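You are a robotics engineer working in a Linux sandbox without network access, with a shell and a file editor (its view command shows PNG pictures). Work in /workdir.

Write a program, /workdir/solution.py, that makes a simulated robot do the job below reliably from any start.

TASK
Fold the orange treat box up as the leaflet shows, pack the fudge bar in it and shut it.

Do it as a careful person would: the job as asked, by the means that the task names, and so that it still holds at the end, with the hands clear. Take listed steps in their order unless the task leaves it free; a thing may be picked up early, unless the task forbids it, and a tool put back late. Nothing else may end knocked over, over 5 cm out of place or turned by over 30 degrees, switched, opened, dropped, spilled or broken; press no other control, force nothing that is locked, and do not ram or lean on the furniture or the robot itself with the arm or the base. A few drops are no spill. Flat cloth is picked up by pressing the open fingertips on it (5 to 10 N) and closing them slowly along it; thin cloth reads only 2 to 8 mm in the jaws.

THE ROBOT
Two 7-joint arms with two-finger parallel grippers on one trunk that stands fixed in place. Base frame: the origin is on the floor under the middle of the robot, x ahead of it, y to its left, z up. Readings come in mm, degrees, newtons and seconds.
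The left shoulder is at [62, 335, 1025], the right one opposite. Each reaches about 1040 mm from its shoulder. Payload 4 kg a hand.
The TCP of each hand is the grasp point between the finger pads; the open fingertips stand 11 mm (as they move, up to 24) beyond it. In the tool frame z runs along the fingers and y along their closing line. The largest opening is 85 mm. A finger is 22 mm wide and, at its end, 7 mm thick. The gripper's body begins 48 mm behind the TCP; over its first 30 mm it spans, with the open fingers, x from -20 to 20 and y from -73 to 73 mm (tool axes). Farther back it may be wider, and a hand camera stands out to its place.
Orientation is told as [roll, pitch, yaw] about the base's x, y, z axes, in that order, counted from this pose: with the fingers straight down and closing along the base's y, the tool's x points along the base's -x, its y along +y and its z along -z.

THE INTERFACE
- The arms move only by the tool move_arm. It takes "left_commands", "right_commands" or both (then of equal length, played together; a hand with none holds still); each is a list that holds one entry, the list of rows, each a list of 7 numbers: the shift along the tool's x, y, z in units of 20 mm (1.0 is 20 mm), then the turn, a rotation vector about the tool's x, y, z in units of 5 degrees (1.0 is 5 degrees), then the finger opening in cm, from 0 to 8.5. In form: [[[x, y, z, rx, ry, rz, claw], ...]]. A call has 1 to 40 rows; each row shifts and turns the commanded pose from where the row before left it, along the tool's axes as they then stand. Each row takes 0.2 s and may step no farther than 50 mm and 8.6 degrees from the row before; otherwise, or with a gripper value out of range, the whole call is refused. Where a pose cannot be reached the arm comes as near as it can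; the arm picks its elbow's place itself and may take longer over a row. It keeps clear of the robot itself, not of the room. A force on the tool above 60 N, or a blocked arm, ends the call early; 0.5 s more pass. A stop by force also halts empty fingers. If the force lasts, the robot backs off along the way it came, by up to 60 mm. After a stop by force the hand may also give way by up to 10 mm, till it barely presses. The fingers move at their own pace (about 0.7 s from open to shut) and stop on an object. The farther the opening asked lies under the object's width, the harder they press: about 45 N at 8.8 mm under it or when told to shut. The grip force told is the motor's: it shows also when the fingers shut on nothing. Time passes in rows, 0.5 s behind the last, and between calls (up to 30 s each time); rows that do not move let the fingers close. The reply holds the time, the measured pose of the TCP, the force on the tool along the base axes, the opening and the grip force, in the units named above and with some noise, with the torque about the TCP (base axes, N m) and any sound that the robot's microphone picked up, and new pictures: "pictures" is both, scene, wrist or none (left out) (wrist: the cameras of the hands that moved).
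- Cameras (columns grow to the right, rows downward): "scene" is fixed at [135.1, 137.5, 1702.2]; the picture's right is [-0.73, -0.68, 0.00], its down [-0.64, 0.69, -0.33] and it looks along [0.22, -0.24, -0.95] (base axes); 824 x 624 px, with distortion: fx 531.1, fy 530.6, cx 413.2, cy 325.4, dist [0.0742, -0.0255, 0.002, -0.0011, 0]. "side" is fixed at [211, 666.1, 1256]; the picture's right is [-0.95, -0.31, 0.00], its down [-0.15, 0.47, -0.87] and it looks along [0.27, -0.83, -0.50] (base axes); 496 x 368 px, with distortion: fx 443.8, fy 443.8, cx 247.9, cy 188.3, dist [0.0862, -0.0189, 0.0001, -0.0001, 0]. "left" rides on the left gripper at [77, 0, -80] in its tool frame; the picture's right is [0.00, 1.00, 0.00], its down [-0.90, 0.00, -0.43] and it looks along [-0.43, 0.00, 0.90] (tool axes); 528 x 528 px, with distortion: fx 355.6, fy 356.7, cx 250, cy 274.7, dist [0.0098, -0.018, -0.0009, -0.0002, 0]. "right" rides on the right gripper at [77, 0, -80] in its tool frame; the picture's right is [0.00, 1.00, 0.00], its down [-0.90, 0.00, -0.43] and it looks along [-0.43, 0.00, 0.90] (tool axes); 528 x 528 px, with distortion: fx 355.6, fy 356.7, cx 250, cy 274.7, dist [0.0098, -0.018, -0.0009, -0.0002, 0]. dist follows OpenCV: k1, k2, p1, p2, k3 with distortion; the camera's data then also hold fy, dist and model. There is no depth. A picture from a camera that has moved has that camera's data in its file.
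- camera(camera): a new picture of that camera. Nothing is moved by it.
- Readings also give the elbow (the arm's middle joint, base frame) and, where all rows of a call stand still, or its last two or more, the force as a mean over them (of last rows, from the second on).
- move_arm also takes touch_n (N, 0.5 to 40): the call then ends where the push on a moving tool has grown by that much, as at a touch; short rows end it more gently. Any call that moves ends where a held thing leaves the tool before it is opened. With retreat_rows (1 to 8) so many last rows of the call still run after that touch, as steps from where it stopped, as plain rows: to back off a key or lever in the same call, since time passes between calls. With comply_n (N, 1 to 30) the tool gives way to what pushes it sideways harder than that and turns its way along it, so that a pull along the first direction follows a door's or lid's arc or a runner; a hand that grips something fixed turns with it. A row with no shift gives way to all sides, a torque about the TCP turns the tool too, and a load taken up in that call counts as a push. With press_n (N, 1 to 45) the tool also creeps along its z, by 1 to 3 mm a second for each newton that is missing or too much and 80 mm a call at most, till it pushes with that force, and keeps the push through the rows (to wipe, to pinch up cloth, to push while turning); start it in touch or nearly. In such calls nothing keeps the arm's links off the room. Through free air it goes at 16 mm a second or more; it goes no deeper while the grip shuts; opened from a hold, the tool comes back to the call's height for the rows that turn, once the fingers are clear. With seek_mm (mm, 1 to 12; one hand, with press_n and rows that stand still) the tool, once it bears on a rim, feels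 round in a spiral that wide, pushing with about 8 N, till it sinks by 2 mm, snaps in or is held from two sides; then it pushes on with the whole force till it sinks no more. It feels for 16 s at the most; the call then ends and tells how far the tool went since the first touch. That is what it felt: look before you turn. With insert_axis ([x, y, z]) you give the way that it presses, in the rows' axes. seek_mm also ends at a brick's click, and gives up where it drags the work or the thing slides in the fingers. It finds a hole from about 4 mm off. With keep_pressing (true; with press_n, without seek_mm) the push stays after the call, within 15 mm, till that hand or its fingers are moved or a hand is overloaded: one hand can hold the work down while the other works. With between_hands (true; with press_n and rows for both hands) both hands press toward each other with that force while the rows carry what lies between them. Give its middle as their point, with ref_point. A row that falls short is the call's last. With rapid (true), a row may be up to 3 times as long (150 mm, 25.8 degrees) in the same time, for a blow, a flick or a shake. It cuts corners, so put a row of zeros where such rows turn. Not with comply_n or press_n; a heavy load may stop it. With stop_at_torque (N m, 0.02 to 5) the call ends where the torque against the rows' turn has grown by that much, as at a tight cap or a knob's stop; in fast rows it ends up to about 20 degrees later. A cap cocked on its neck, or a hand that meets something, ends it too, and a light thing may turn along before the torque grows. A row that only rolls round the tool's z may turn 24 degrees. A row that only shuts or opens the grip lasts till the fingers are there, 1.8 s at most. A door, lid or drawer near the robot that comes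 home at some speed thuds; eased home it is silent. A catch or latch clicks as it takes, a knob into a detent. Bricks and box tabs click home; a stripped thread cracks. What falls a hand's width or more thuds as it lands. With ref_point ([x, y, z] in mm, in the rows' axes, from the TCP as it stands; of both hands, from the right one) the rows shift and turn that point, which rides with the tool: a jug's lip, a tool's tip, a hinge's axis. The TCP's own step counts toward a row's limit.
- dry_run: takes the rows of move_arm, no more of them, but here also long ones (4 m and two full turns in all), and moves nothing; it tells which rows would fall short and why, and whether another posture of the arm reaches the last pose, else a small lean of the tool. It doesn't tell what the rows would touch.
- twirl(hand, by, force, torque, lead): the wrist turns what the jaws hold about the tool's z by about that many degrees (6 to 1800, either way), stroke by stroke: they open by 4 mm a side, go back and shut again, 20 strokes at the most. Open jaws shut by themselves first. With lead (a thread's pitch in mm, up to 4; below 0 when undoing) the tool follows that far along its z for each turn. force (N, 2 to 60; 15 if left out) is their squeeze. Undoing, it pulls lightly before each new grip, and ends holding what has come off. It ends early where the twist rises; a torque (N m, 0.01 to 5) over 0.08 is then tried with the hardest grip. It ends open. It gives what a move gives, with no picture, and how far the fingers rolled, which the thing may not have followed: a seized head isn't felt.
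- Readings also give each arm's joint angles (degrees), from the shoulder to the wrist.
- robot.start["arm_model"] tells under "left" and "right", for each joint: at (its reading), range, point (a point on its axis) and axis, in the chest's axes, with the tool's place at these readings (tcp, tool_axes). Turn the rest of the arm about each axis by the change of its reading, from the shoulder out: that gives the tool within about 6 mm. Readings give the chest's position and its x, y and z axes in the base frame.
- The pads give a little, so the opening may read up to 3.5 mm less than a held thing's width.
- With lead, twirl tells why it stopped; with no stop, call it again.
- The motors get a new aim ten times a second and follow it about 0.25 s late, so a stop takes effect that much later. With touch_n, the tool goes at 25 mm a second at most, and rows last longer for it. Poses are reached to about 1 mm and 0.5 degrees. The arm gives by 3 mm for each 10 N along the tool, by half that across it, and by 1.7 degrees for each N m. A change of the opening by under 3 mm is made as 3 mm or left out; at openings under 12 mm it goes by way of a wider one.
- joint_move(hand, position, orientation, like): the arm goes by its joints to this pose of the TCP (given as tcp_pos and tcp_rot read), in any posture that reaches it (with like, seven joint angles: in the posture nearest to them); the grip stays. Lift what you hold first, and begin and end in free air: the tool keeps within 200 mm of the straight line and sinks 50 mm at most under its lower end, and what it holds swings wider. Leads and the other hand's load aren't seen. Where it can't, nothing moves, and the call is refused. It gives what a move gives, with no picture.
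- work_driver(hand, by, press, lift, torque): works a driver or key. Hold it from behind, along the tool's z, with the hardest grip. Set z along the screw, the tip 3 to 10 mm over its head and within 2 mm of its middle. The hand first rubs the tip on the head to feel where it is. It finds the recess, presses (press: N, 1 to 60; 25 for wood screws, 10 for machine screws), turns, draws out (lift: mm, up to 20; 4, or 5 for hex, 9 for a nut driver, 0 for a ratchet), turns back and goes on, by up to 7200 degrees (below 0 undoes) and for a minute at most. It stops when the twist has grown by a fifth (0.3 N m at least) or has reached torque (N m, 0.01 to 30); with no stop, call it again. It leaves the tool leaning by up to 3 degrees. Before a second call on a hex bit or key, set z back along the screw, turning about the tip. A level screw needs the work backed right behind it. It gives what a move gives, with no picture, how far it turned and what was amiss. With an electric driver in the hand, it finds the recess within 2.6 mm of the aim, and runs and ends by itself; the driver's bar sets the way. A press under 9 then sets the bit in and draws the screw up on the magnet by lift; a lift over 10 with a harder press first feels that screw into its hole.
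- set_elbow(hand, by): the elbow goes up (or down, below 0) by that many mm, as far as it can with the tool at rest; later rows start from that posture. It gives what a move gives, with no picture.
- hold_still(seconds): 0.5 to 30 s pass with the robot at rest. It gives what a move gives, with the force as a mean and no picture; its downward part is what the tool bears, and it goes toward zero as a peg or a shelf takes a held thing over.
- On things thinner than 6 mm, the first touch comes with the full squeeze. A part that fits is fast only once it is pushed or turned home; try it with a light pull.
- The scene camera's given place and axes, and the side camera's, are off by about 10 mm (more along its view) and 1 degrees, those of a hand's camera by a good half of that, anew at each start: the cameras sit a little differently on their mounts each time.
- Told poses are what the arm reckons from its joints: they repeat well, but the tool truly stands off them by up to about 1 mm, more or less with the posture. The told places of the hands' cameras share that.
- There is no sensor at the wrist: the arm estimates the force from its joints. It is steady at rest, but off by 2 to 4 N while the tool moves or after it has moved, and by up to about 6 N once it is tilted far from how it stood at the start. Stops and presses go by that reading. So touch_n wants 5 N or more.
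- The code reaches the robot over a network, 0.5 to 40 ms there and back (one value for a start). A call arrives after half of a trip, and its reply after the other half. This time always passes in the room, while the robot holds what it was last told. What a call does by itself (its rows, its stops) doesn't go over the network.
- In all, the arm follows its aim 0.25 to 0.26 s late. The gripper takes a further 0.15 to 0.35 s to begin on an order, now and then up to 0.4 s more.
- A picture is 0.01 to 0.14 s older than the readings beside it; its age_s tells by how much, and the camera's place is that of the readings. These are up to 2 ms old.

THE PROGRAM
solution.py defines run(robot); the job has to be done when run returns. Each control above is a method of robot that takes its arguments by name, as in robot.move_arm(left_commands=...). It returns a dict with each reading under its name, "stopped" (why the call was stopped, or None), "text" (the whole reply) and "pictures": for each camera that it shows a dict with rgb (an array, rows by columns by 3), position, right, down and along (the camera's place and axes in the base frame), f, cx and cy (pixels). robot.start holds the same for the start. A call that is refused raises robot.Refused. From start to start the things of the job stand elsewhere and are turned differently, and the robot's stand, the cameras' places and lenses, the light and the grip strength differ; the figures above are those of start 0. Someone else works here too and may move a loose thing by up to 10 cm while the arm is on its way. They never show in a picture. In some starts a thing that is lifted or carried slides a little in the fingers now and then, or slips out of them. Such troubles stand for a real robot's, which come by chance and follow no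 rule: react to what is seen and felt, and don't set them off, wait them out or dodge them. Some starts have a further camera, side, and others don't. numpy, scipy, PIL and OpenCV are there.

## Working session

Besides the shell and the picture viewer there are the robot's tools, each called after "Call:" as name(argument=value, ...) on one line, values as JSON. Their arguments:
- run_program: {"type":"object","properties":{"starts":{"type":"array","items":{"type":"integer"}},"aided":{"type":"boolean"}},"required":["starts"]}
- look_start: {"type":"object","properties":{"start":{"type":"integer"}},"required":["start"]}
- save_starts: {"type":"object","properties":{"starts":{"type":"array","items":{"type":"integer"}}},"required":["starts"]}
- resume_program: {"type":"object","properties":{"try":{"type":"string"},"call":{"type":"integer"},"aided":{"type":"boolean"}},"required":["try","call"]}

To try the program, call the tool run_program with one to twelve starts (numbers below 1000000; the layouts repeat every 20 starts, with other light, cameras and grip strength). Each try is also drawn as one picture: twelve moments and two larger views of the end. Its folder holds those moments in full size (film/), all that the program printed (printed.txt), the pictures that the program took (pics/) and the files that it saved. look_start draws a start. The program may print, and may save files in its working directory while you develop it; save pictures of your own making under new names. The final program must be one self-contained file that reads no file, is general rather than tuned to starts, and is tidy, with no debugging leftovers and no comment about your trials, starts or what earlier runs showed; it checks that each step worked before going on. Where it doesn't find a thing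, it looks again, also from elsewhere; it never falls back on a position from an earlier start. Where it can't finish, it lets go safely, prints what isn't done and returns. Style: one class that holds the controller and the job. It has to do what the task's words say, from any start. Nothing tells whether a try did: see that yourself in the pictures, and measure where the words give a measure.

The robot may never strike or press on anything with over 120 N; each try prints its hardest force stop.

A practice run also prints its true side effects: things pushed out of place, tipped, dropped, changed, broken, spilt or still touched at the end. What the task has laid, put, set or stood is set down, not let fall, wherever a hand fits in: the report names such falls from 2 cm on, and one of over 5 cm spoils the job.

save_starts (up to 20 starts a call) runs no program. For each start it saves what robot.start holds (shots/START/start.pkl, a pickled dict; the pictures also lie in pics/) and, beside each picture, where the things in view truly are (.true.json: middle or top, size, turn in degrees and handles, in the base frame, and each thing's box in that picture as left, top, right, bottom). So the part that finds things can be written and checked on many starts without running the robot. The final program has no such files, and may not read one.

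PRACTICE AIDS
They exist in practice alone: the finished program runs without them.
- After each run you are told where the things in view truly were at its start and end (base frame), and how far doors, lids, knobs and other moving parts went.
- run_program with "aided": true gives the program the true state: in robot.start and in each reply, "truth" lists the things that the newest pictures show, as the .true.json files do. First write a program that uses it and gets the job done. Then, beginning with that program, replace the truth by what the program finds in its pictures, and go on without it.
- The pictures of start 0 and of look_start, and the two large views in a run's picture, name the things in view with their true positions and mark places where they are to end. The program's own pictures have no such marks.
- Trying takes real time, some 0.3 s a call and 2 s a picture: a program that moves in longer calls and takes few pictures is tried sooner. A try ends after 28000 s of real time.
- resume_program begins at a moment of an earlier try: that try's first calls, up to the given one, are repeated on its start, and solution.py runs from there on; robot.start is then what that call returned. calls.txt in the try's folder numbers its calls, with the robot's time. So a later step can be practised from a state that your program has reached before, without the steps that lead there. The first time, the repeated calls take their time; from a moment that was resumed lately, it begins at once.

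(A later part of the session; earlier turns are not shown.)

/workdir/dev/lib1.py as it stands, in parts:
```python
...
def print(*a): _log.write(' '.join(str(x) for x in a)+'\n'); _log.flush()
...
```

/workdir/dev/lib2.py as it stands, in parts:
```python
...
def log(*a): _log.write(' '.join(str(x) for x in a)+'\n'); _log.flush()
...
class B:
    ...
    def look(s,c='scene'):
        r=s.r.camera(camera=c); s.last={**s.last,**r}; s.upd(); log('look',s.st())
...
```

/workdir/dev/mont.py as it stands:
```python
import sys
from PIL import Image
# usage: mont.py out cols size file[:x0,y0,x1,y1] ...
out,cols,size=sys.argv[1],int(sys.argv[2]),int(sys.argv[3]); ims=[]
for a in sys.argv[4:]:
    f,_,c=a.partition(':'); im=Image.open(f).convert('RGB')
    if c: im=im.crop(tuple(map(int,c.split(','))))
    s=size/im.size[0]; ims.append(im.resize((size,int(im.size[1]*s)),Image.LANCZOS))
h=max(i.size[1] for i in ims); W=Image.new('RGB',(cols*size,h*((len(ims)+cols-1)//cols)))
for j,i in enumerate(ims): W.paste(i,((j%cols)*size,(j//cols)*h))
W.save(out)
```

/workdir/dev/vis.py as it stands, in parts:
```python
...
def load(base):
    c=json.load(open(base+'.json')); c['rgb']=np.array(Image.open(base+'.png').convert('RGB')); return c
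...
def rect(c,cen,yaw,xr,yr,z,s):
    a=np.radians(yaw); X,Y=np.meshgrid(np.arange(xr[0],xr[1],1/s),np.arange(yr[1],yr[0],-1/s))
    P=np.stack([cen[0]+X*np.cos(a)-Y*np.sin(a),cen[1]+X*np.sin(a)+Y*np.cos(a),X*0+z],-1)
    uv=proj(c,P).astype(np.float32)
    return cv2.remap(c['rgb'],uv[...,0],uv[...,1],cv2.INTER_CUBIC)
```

View /workdir/dev/top.png

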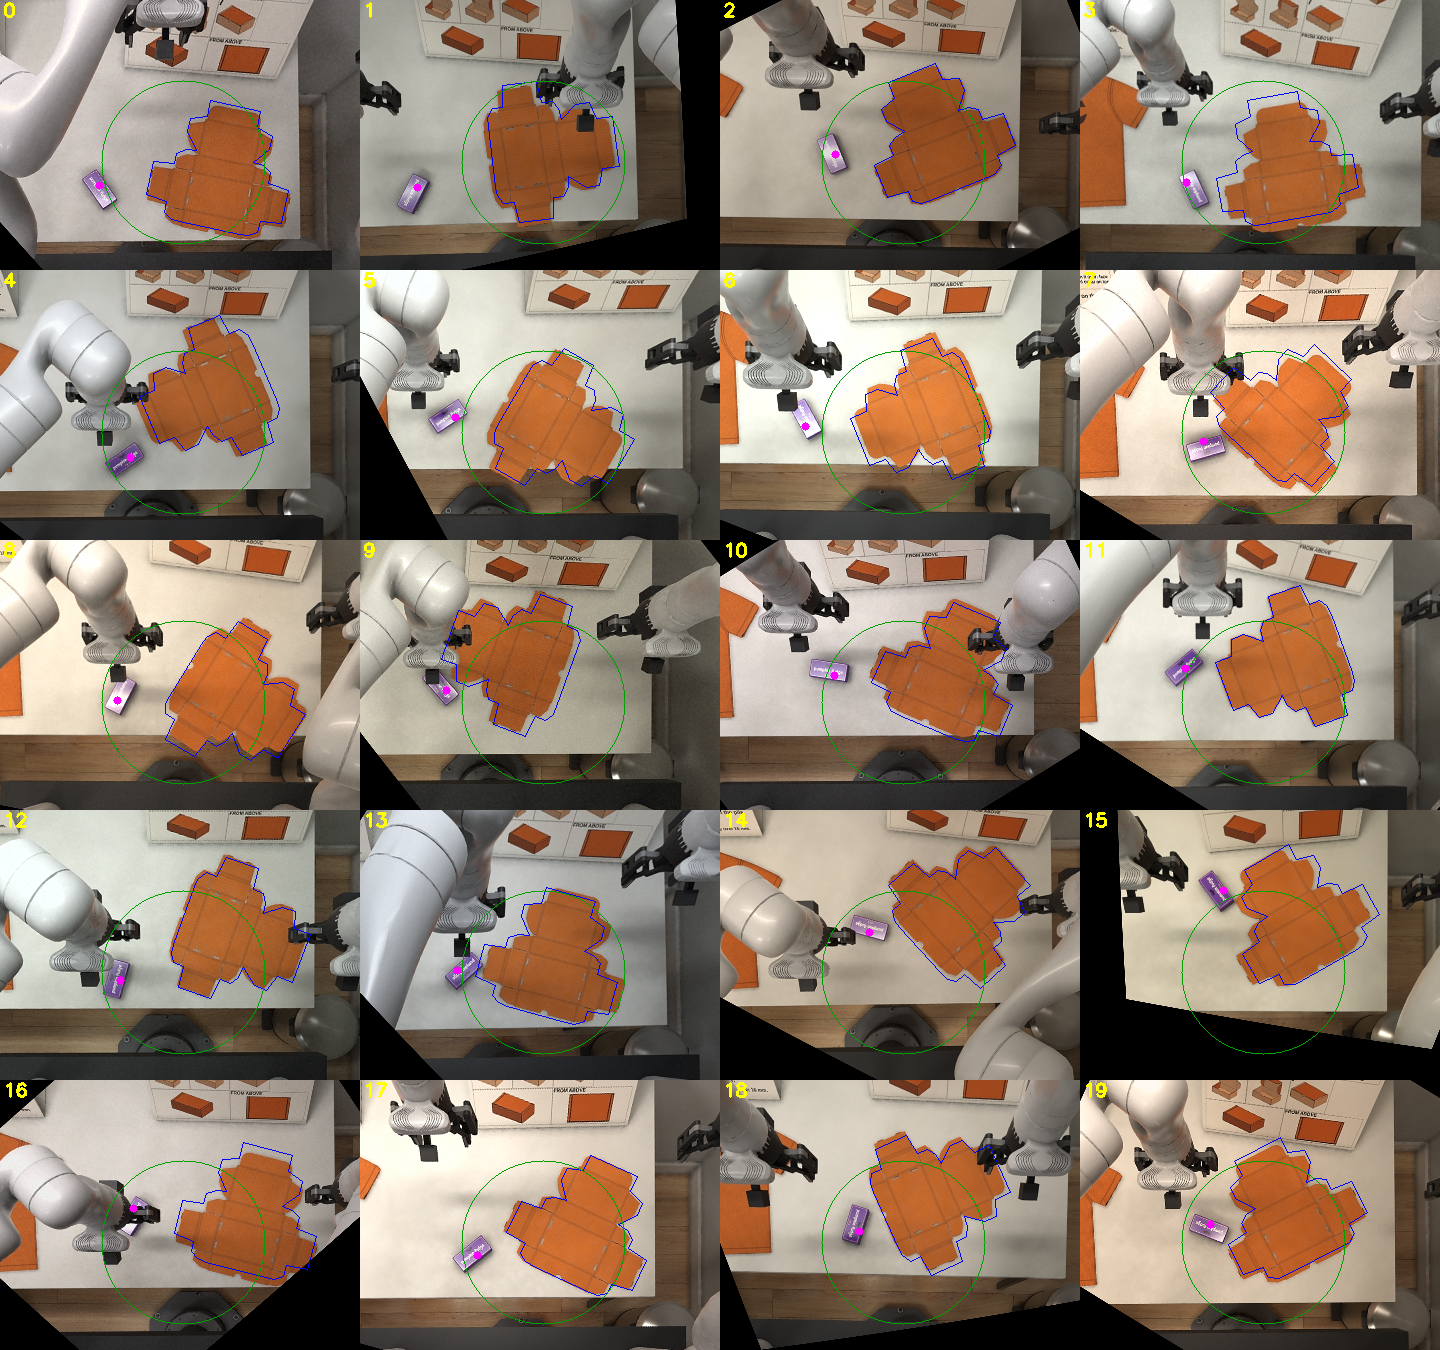

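```bash
cd /workdir
cat > /tmp/c.py <<'E'
import sys,json,numpy as np,cv2
sys.path.insert(0,'/workdir/dev'); from vis import *
np.set_printoptions(precision=2,suppress=True,linewidth=200)
for i in range(20):
    c=load(f'/workdir/shots/{i}/pics/000_scene'); t={}
    for sub in('scene','left','right','side'):
        for x in json.load(open(f'/workdir/shots/{i}/pics/000_{sub}.true.json'))['things']: t.setdefault(x['name'],x)
    b=t['orange treat box']; f=t['fudge bar']
    card=rect(c,b['centre'],b['yaw'],(-60,60),(-60,160),742,.5).reshape(-1,3).astype(float)
    fu=rect(c,f['centre'],f['yaw'],(-35,35),(-12,12),762,.5).reshape(-1,3).astype(float)
    tb=rect(c,(500,100),0,(-100,100),(-100,100),740,.3).reshape(-1,3).astype(float); tb=np.percentile(tb,70,axis=0)
    fl=rect(c,(165,-200),0,(-8,8),(-60,60),740,.5).reshape(-1,3).astype(float)
    def ch(p):
        q=np.log(p/tb+.02); return np.stack([q[:,0]-q[:,2],q[:,0]-q[:,1]],1)
    print(i,tb.astype(int),'card',np.median(card,0).astype(int),np.median(ch(card),0),'floor',np.percentile(ch(fl),90,axis=0),'fudge',np.median(fu,0).astype(int),np.median(ch(fu),0))
E
python3 /tmp/c.py; python3 dev/mont.py dev/m.png 5 260 $(for i in 0 2 4 6 8 9 10 13 16 17; do echo shots/$i/pics/000_left.png; done) $(for i in 1 4 10 12 14; do echo shots/$i/pics/000_right.png; done)
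```

```text
0 [195 187 182] card [170  90  43] [1.25 0.57] floor [0.55 0.27] fudge [140 115 167] [-0.21  0.14]
1 [177 176 167] card [141  76  35] [1.28 0.59] floor [0. 0.] fudge [169 159 186] [-0.13  0.05]
2 [179 170 156] card [146  76  32] [1.31 0.59] floor [0.5  0.24] fudge [211 198 205] [-0.12  0.01]
3 [194 194 184] card [172  96  44] [1.25 0.57] floor [0.58 0.28] fudge [174 166 183] [-0.11  0.04]
4 [171 162 161] card [167  92  43] [1.23 0.52] floor [0.41 0.16] fudge [ 98  75 130] [-0.28  0.19]
5 [228 228 214] card [191 106  48] [1.25 0.57] floor [0.05 0.05] fudge [194 179 207] [-0.12  0.08]
6 [255 255 248] card [224 128  59] [1.24 0.54] floor [-0.03  0.  ] fudge [252 247 254] [-0.03  0.01]
7 [234 214 198] card [228 120  53] [1.24 0.54] floor [0.49 0.21] fudge [148 128 134] [-0.11  0.15]
8 [231 215 194] card [190  99  42] [1.27 0.56] floor [0.01 0.03] fudge [253 243 246] [-0.14 -0.03]
9 [170  95  43] card [160  85  37] [0.1  0.05] floor [-1.15 -0.46] fudge [166 146 172] [-1.39 -0.47]
10 [200 192 191] card [173  92  44] [1.26 0.57] floor [-0.    0.03] fudge [200 180 217] [-0.1   0.06]
11 [210 206 193] card [187 103  47] [1.24 0.56] floor [0.43 0.21] fudge [129  96 161] [-0.3   0.26]
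12 [212 216 205] card [176 101  46] [1.24 0.56] floor [0.09 0.05] fudge [114  93 143] [-0.18  0.19]
13 [185 184 184] card [162  91  44] [1.24 0.56] floor [0.31 0.13] fudge [130 109 167] [-0.17  0.16]
14 [189 175 160] card [172  88  37] [1.3  0.57] floor [0.01 0.01] fudge [174 150 173] [-0.14  0.07]
15 [206 194 168] card [180  95  39] [1.27 0.56] floor [0. 0.] fudge [119  78 133] [-0.19  0.31]
16 [197 188 184] card [171  91  42] [1.28 0.56] floor [0.04 0.04] fudge [40 34 33] [0.05 0.11]
17 [235 223 207] card [200 106  48] [1.24 0.56] floor [0.5  0.25] fudge [181 152 192] [-0.18  0.12]
18 [213 205 190] card [190 102  46] [1.25 0.56] floor [0. 0.] fudge [118  91 136] [-0.26  0.23]
19 [209 189 167] card [182  91  37] [1.29 0.57] floor [0.59 0.27] fudge [149 117 144] [-0.15  0.16]
```

View /workdir/dev/m.png

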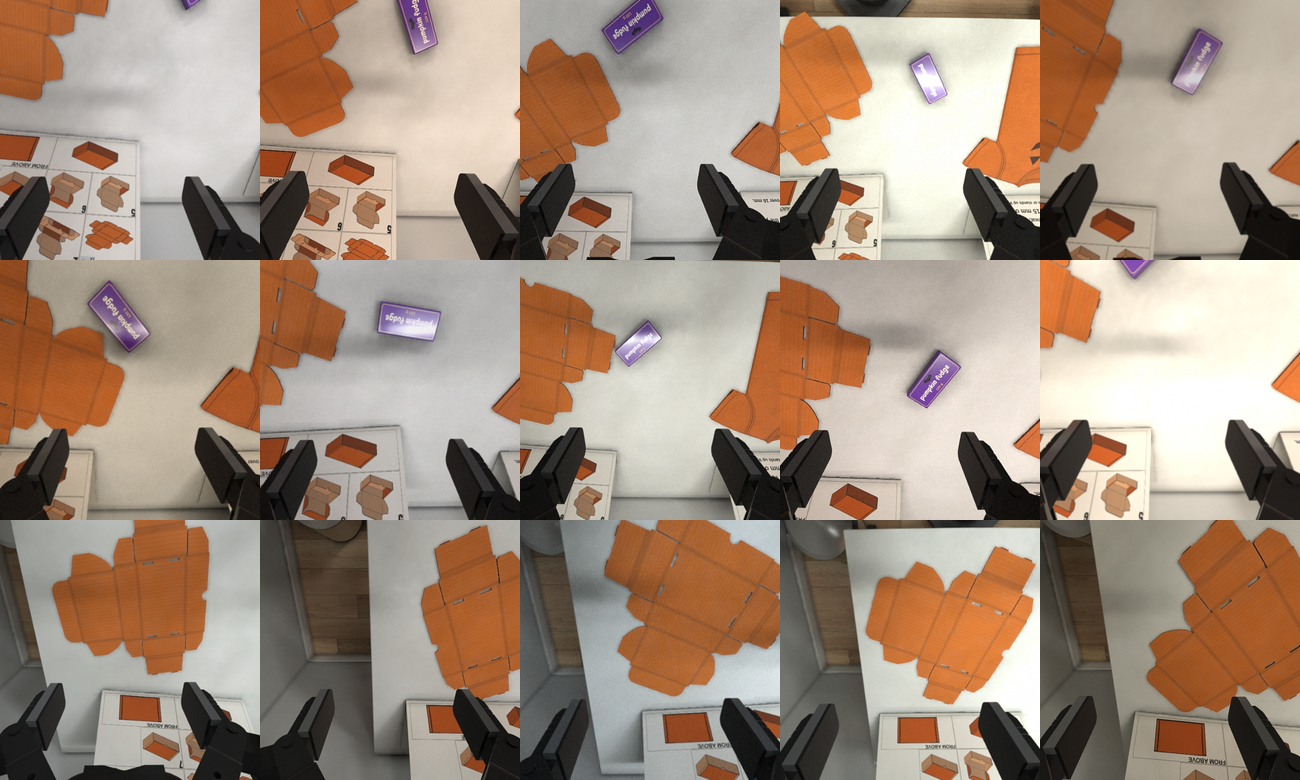

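```bash
cd /workdir && ls && cat dev/lib2.py
```

```text
__pycache__
dev
pics
runs
shots
solution.py
start0
import numpy as np
from scipy.spatial.transform import Rotation as Rot
np.set_printoptions(precision=1,suppress=True,linewidth=200)
R0=np.diag([-1.,1,-1]); H=('left','right')
_log=open('log.txt','w')
def log(*a): _log.write(' '.join(str(x) for x in a)+'\n'); _log.flush()
def V(*a): return np.array(a,float)
def rz(a): return Rot.from_euler('z',a,degrees=True).as_matrix()
def tip(w): return 11+np.sqrt(57.5**2-(w/2-5.5)**2)-44
def sind(a): return np.sin(np.radians(a))
def cosd(a): return np.cos(np.radians(a))
def axes(a): return Rot.from_rotvec([-a[4],a[3],0],degrees=True).as_matrix()@rz(a[5])@R0
def tcp(a): return a[:3]-axes(a)[:,2]*tip(a[6])
SH={'front wall':'F','back wall':'B','left front ear':'lfe','left back ear':'lbe','right front ear':'rfe','right back ear':'rbe','left outer wall':'LO','left wall top':'LT','left inner wall':'LI','right outer wall':'RO','right wall top':'RT','right inner wall':'RI','lid':'lid','left lid wing':'lw','right lid wing':'rw','tuck flap':'tuck'}
def spheres(a):
    w=a[6]/2;t=tip(a[6]);S=[]
    for s in(-1,1):
        for x in(-6,6): S+=[(x,s*(w+5),t-d,5.5) for d in(6,16,26,36)]
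        k=np.array([s*(w+22),t-50]);e=np.array([s*(55+w*.15),-65-w*.5])
        S+=[(0,s*(w+8),t-44,13)]+[(x,*(k+(e-k)*u),9) for u in(0,.33,.66,1) for x in(-8,8)]
    S+=[(0,0,-68,22),(0,-22,-80,22),(0,22,-80,22),(0,0,-120,39),(0,0,-150,39),(0,0,-190,40),(0,0,-230,44),(0,0,-270,48),(0,0,-310,52),(-42,0,-94,16),(-42,0,-112,16),(80,0,-100,22),(55,0,-115,8)]+[(60,y,-155,22) for y in(-28,0,28)]
    S=np.array(S); return tcp(a)+V(0,0,max(0,742-a[2]))+S[:,:3]@axes(a).T,S[:,3]
def gap(a,b):
    (P,r),(Q,s)=spheres(a),spheres(b); return (np.linalg.norm(P[:,None]-Q[None],axis=2)-r[:,None]-s[None]).min()
SHO={'left':V(62,335),'right':V(62,-335)}
def neutral(h,p):
    d=p[:2]-SHO[h]; return np.degrees(np.arctan2(d[1],d[0]))+(180 if h=='left' else -180)
class B:
    def __init__(s,robot):
        s.r=robot; s.last=robot.start; s.n=0; s.aim={}; s.clicks=0; s.T={}; s.Rb=rz(-90); s.yaw=-90; s.c=V(0,0,740); s.upd(); fresh=s.last['time']<0.1
        for h,k in zip(H,(1,-1)):
            if fresh:
                s.last=robot.joint_move(hand=h,position=[400,k*200,1020],orientation=[0,0,k*150],like=[0,20,-25,88,10,74,0]); s.n+=1
            j=s.last[h+'_joint angles']; s.aim[h]=V(0,0,0,0,0,0,min(85,round(s.last[h+'_width'])))
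            s.aim[h][5]=neutral(h,V(*s.last[h+'_tcp_pos']))-k*j[6]
            s.aim[h]=s.meas(h); log(h,s.aim[h],V(*j))
    def meas(s,h):
        R=Rot.from_euler('xyz',s.last[h+'_tcp_rot'],degrees=True).as_matrix()@R0; up=-R[:,2]; a=s.aim[h].copy()
        n=np.hypot(up[0],up[1]); a[3:5]=up[:2]*np.degrees(np.arctan2(n,up[2]))/max(n,1e-9)
        Y=Rot.from_rotvec([a[4],-a[3],0],degrees=True).as_matrix()@R@R0
        a[5]+=(np.degrees(np.arctan2(Y[1,0],Y[0,0]))-a[5]+180)%360-180
        a[:3]=s.last[h+'_tcp_pos']+R[:,2]*tip(a[6]); return a
    def upd(s):
        s.seen={t['name']:t for t in s.last.get('truth') or []}; s.T.update(s.seen)
    def loc(s):
        "box frame from the truth, averaged over the pivots for finer resolution"
        b=s.T['orange treat box']; s.c=V(*b['centre'][:2],740); s.yaw=b['yaw']
        PV={'front wall':(0,-52.5),'back wall':(0,52.5),'left outer wall':(-88.2,0),'right outer wall':(88.2,0)}
        A=[(0,0)];Q=[b['centre'][:2]]
        for k,v in PV.items():
            if 'orange treat box '+k in s.seen: A.append(v);Q.append(s.seen['orange treat box '+k]['pivot'][:2])
        s.Rb=rz(s.yaw); s.c[:2]=(np.array(Q)-np.array(A)@s.Rb[:2,:2].T).mean(0)
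    def ang(s,k): return s.T['orange treat box '+{v:n for n,v in SH.items()}[k]]['now']
    def st(s):
        b=s.seen.get('orange treat box')
        if b: d=s.Rb.T@(b['centre']-s.c)
        return (f"box[{d[0]:.0f} {d[1]:.0f} {d[2]:.0f}] {(b['yaw']-s.yaw+180)%360-180:.0f} t{b['tilt']} " if b else '')+' '.join(f"{v}={s.seen['orange treat box '+k]['now']:.0f}" for k,v in SH.items() if 'orange treat box '+k in s.seen and abs(s.seen['orange treat box '+k]['now'])>1.5)
    def at(s,h,p,lean=(0,0),spin=0,w=0,off=(0,0,0)):
        mid=neutral(h,s.c+s.Rb@V(*p)); yaw=mid+(spin+s.yaw+90-mid+180)%360-180
        a=V(0,0,0,*(s.Rb[:2,:2]@V(*lean)),yaw,w); a[:3]=s.c+s.Rb@V(*p)-axes(a)@V(*off); return a
    def up(s,h,dz,w=None):
        a=s.aim[h].copy(); a[2]+=dz
        if w is not None: a[6]=w
        return a
    def move(s,left=(),right=(),v=40,av=8,tag='',pic=None,keep=False,**k):
        paths={h:list(p) for h,p in zip(H,(left,right)) if len(p)}
        n=max(map(len,paths.values())); seq={h:[s.aim[h]] for h in paths}
        for i in range(n):
            ends={h:(seq[h][-1],P[min(i,len(P)-1)]) for h,P in paths.items()}
            m=int(np.ceil(max(max(1,np.linalg.norm(b[:3]-a[:3])/v,(np.linalg.norm(b[3:5]-a[3:5])+abs(b[5]-a[5]))/av) for a,b in ends.values())))
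            for h,(a,b) in ends.items():
                for j in range(1,m+1): seq[h].append(a+(b-a)*j/m)
        rows={h:[[float(x) for x in(*(axes(a).T@(tcp(b)-tcp(a))/20),*(Rot.from_matrix(axes(a).T@axes(b)).as_rotvec(degrees=True)/5),b[6]/10)] for a,b in zip(S,S[1:])] for h,S in seq.items()}
        N=len(next(iter(rows.values())))
        g=min(gap(*[seq[h][i] if h in seq else s.aim[h] for h in H]) for i in range(1,N+1))
        low=min((lambda P,r:(P[:,2]-r)[r>6].min())(*spheres(a)) for S in seq.values() for a in S)-740
        for i in range(0,N,40):
            kk=dict(k)
            if i+40>=N and pic: kk['pictures']=pic
            s.last=s.r.move_arm(**{h+'_commands':[rows[h][i:i+40]] for h in rows},**kk); s.n+=1; s.clicks+=s.last['text'].count('click')
            if s.last['stopped'] or 'out of reach' in s.last['text']: break
        if s.last['stopped'] and 'held thing' in s.last['text'] and not keep:
            import re; j=i+int(re.search(r'row (\d+)',s.last['text']).group(1)) if re.search(r'row (\d+)',s.last['text']) else N
            rest={h:seq[h][min(j,N):] if h in seq else [s.aim[h]] for h in H}; log('  benign stop',tag,j,N)
            for h in H: s.aim[h]=rest[h][0].copy(); s.aim[h]=s.meas(h)
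            return s.move(**rest,v=v,av=av,tag=tag,pic=pic,**k)
        s.upd(); out=f'{s.n} {tag} '
        for h in H:
            F=s.Rb.T@s.last[h+'_wrist_force']
            if h in paths:
                s.aim[h]=seq[h][min(N,i+40)].copy(); m=s.meas(h); e=m-s.aim[h]
                j=V(*s.last[h+'_joint angles']); out+=f'J{np.round(j).astype(int)} ' if (np.abs(j)>V(165,118,165,138,165,109,165)).any() or j[5]<18 else ''
                out+=f"{h[0].upper()} e{s.Rb.T@e[:3]} r{np.linalg.norm(e[3:6]):.1f} F{np.round(F).astype(int)} w{s.last[h+'_width']:.0f} "
                if np.linalg.norm(F)<6 and abs(e[2])>5: s.aim[h]=m; out+='RESYNC '
                if 'press_n' in k or 'out of reach' in s.last['text']: s.aim[h]=m
            elif np.linalg.norm(F)>6: out+=f"({h[0]} F{np.round(F).astype(int)}) "
        if s.last['stopped']:
            for h in H: s.aim[h]=s.meas(h)
        extra=[l for l in s.last['text'].split('\n') if not any(l.startswith(x) for x in('time','left_','right_','chest','left joints allow','right joints allow'))]
        log(out,f'GAP{g:.0f}' if g<15 else '',f'LOW{low:.0f}' if low<5 else '','|',s.st() if pic else '',*extra)
        return s.last
    def go(s,h,*P,**k): return s.move(**{h:P},**k)
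    def look(s,c='scene'):
        r=s.r.camera(camera=c); s.last={**s.last,**r}; s.upd(); log('look',s.st())
L,R='left','right'
```

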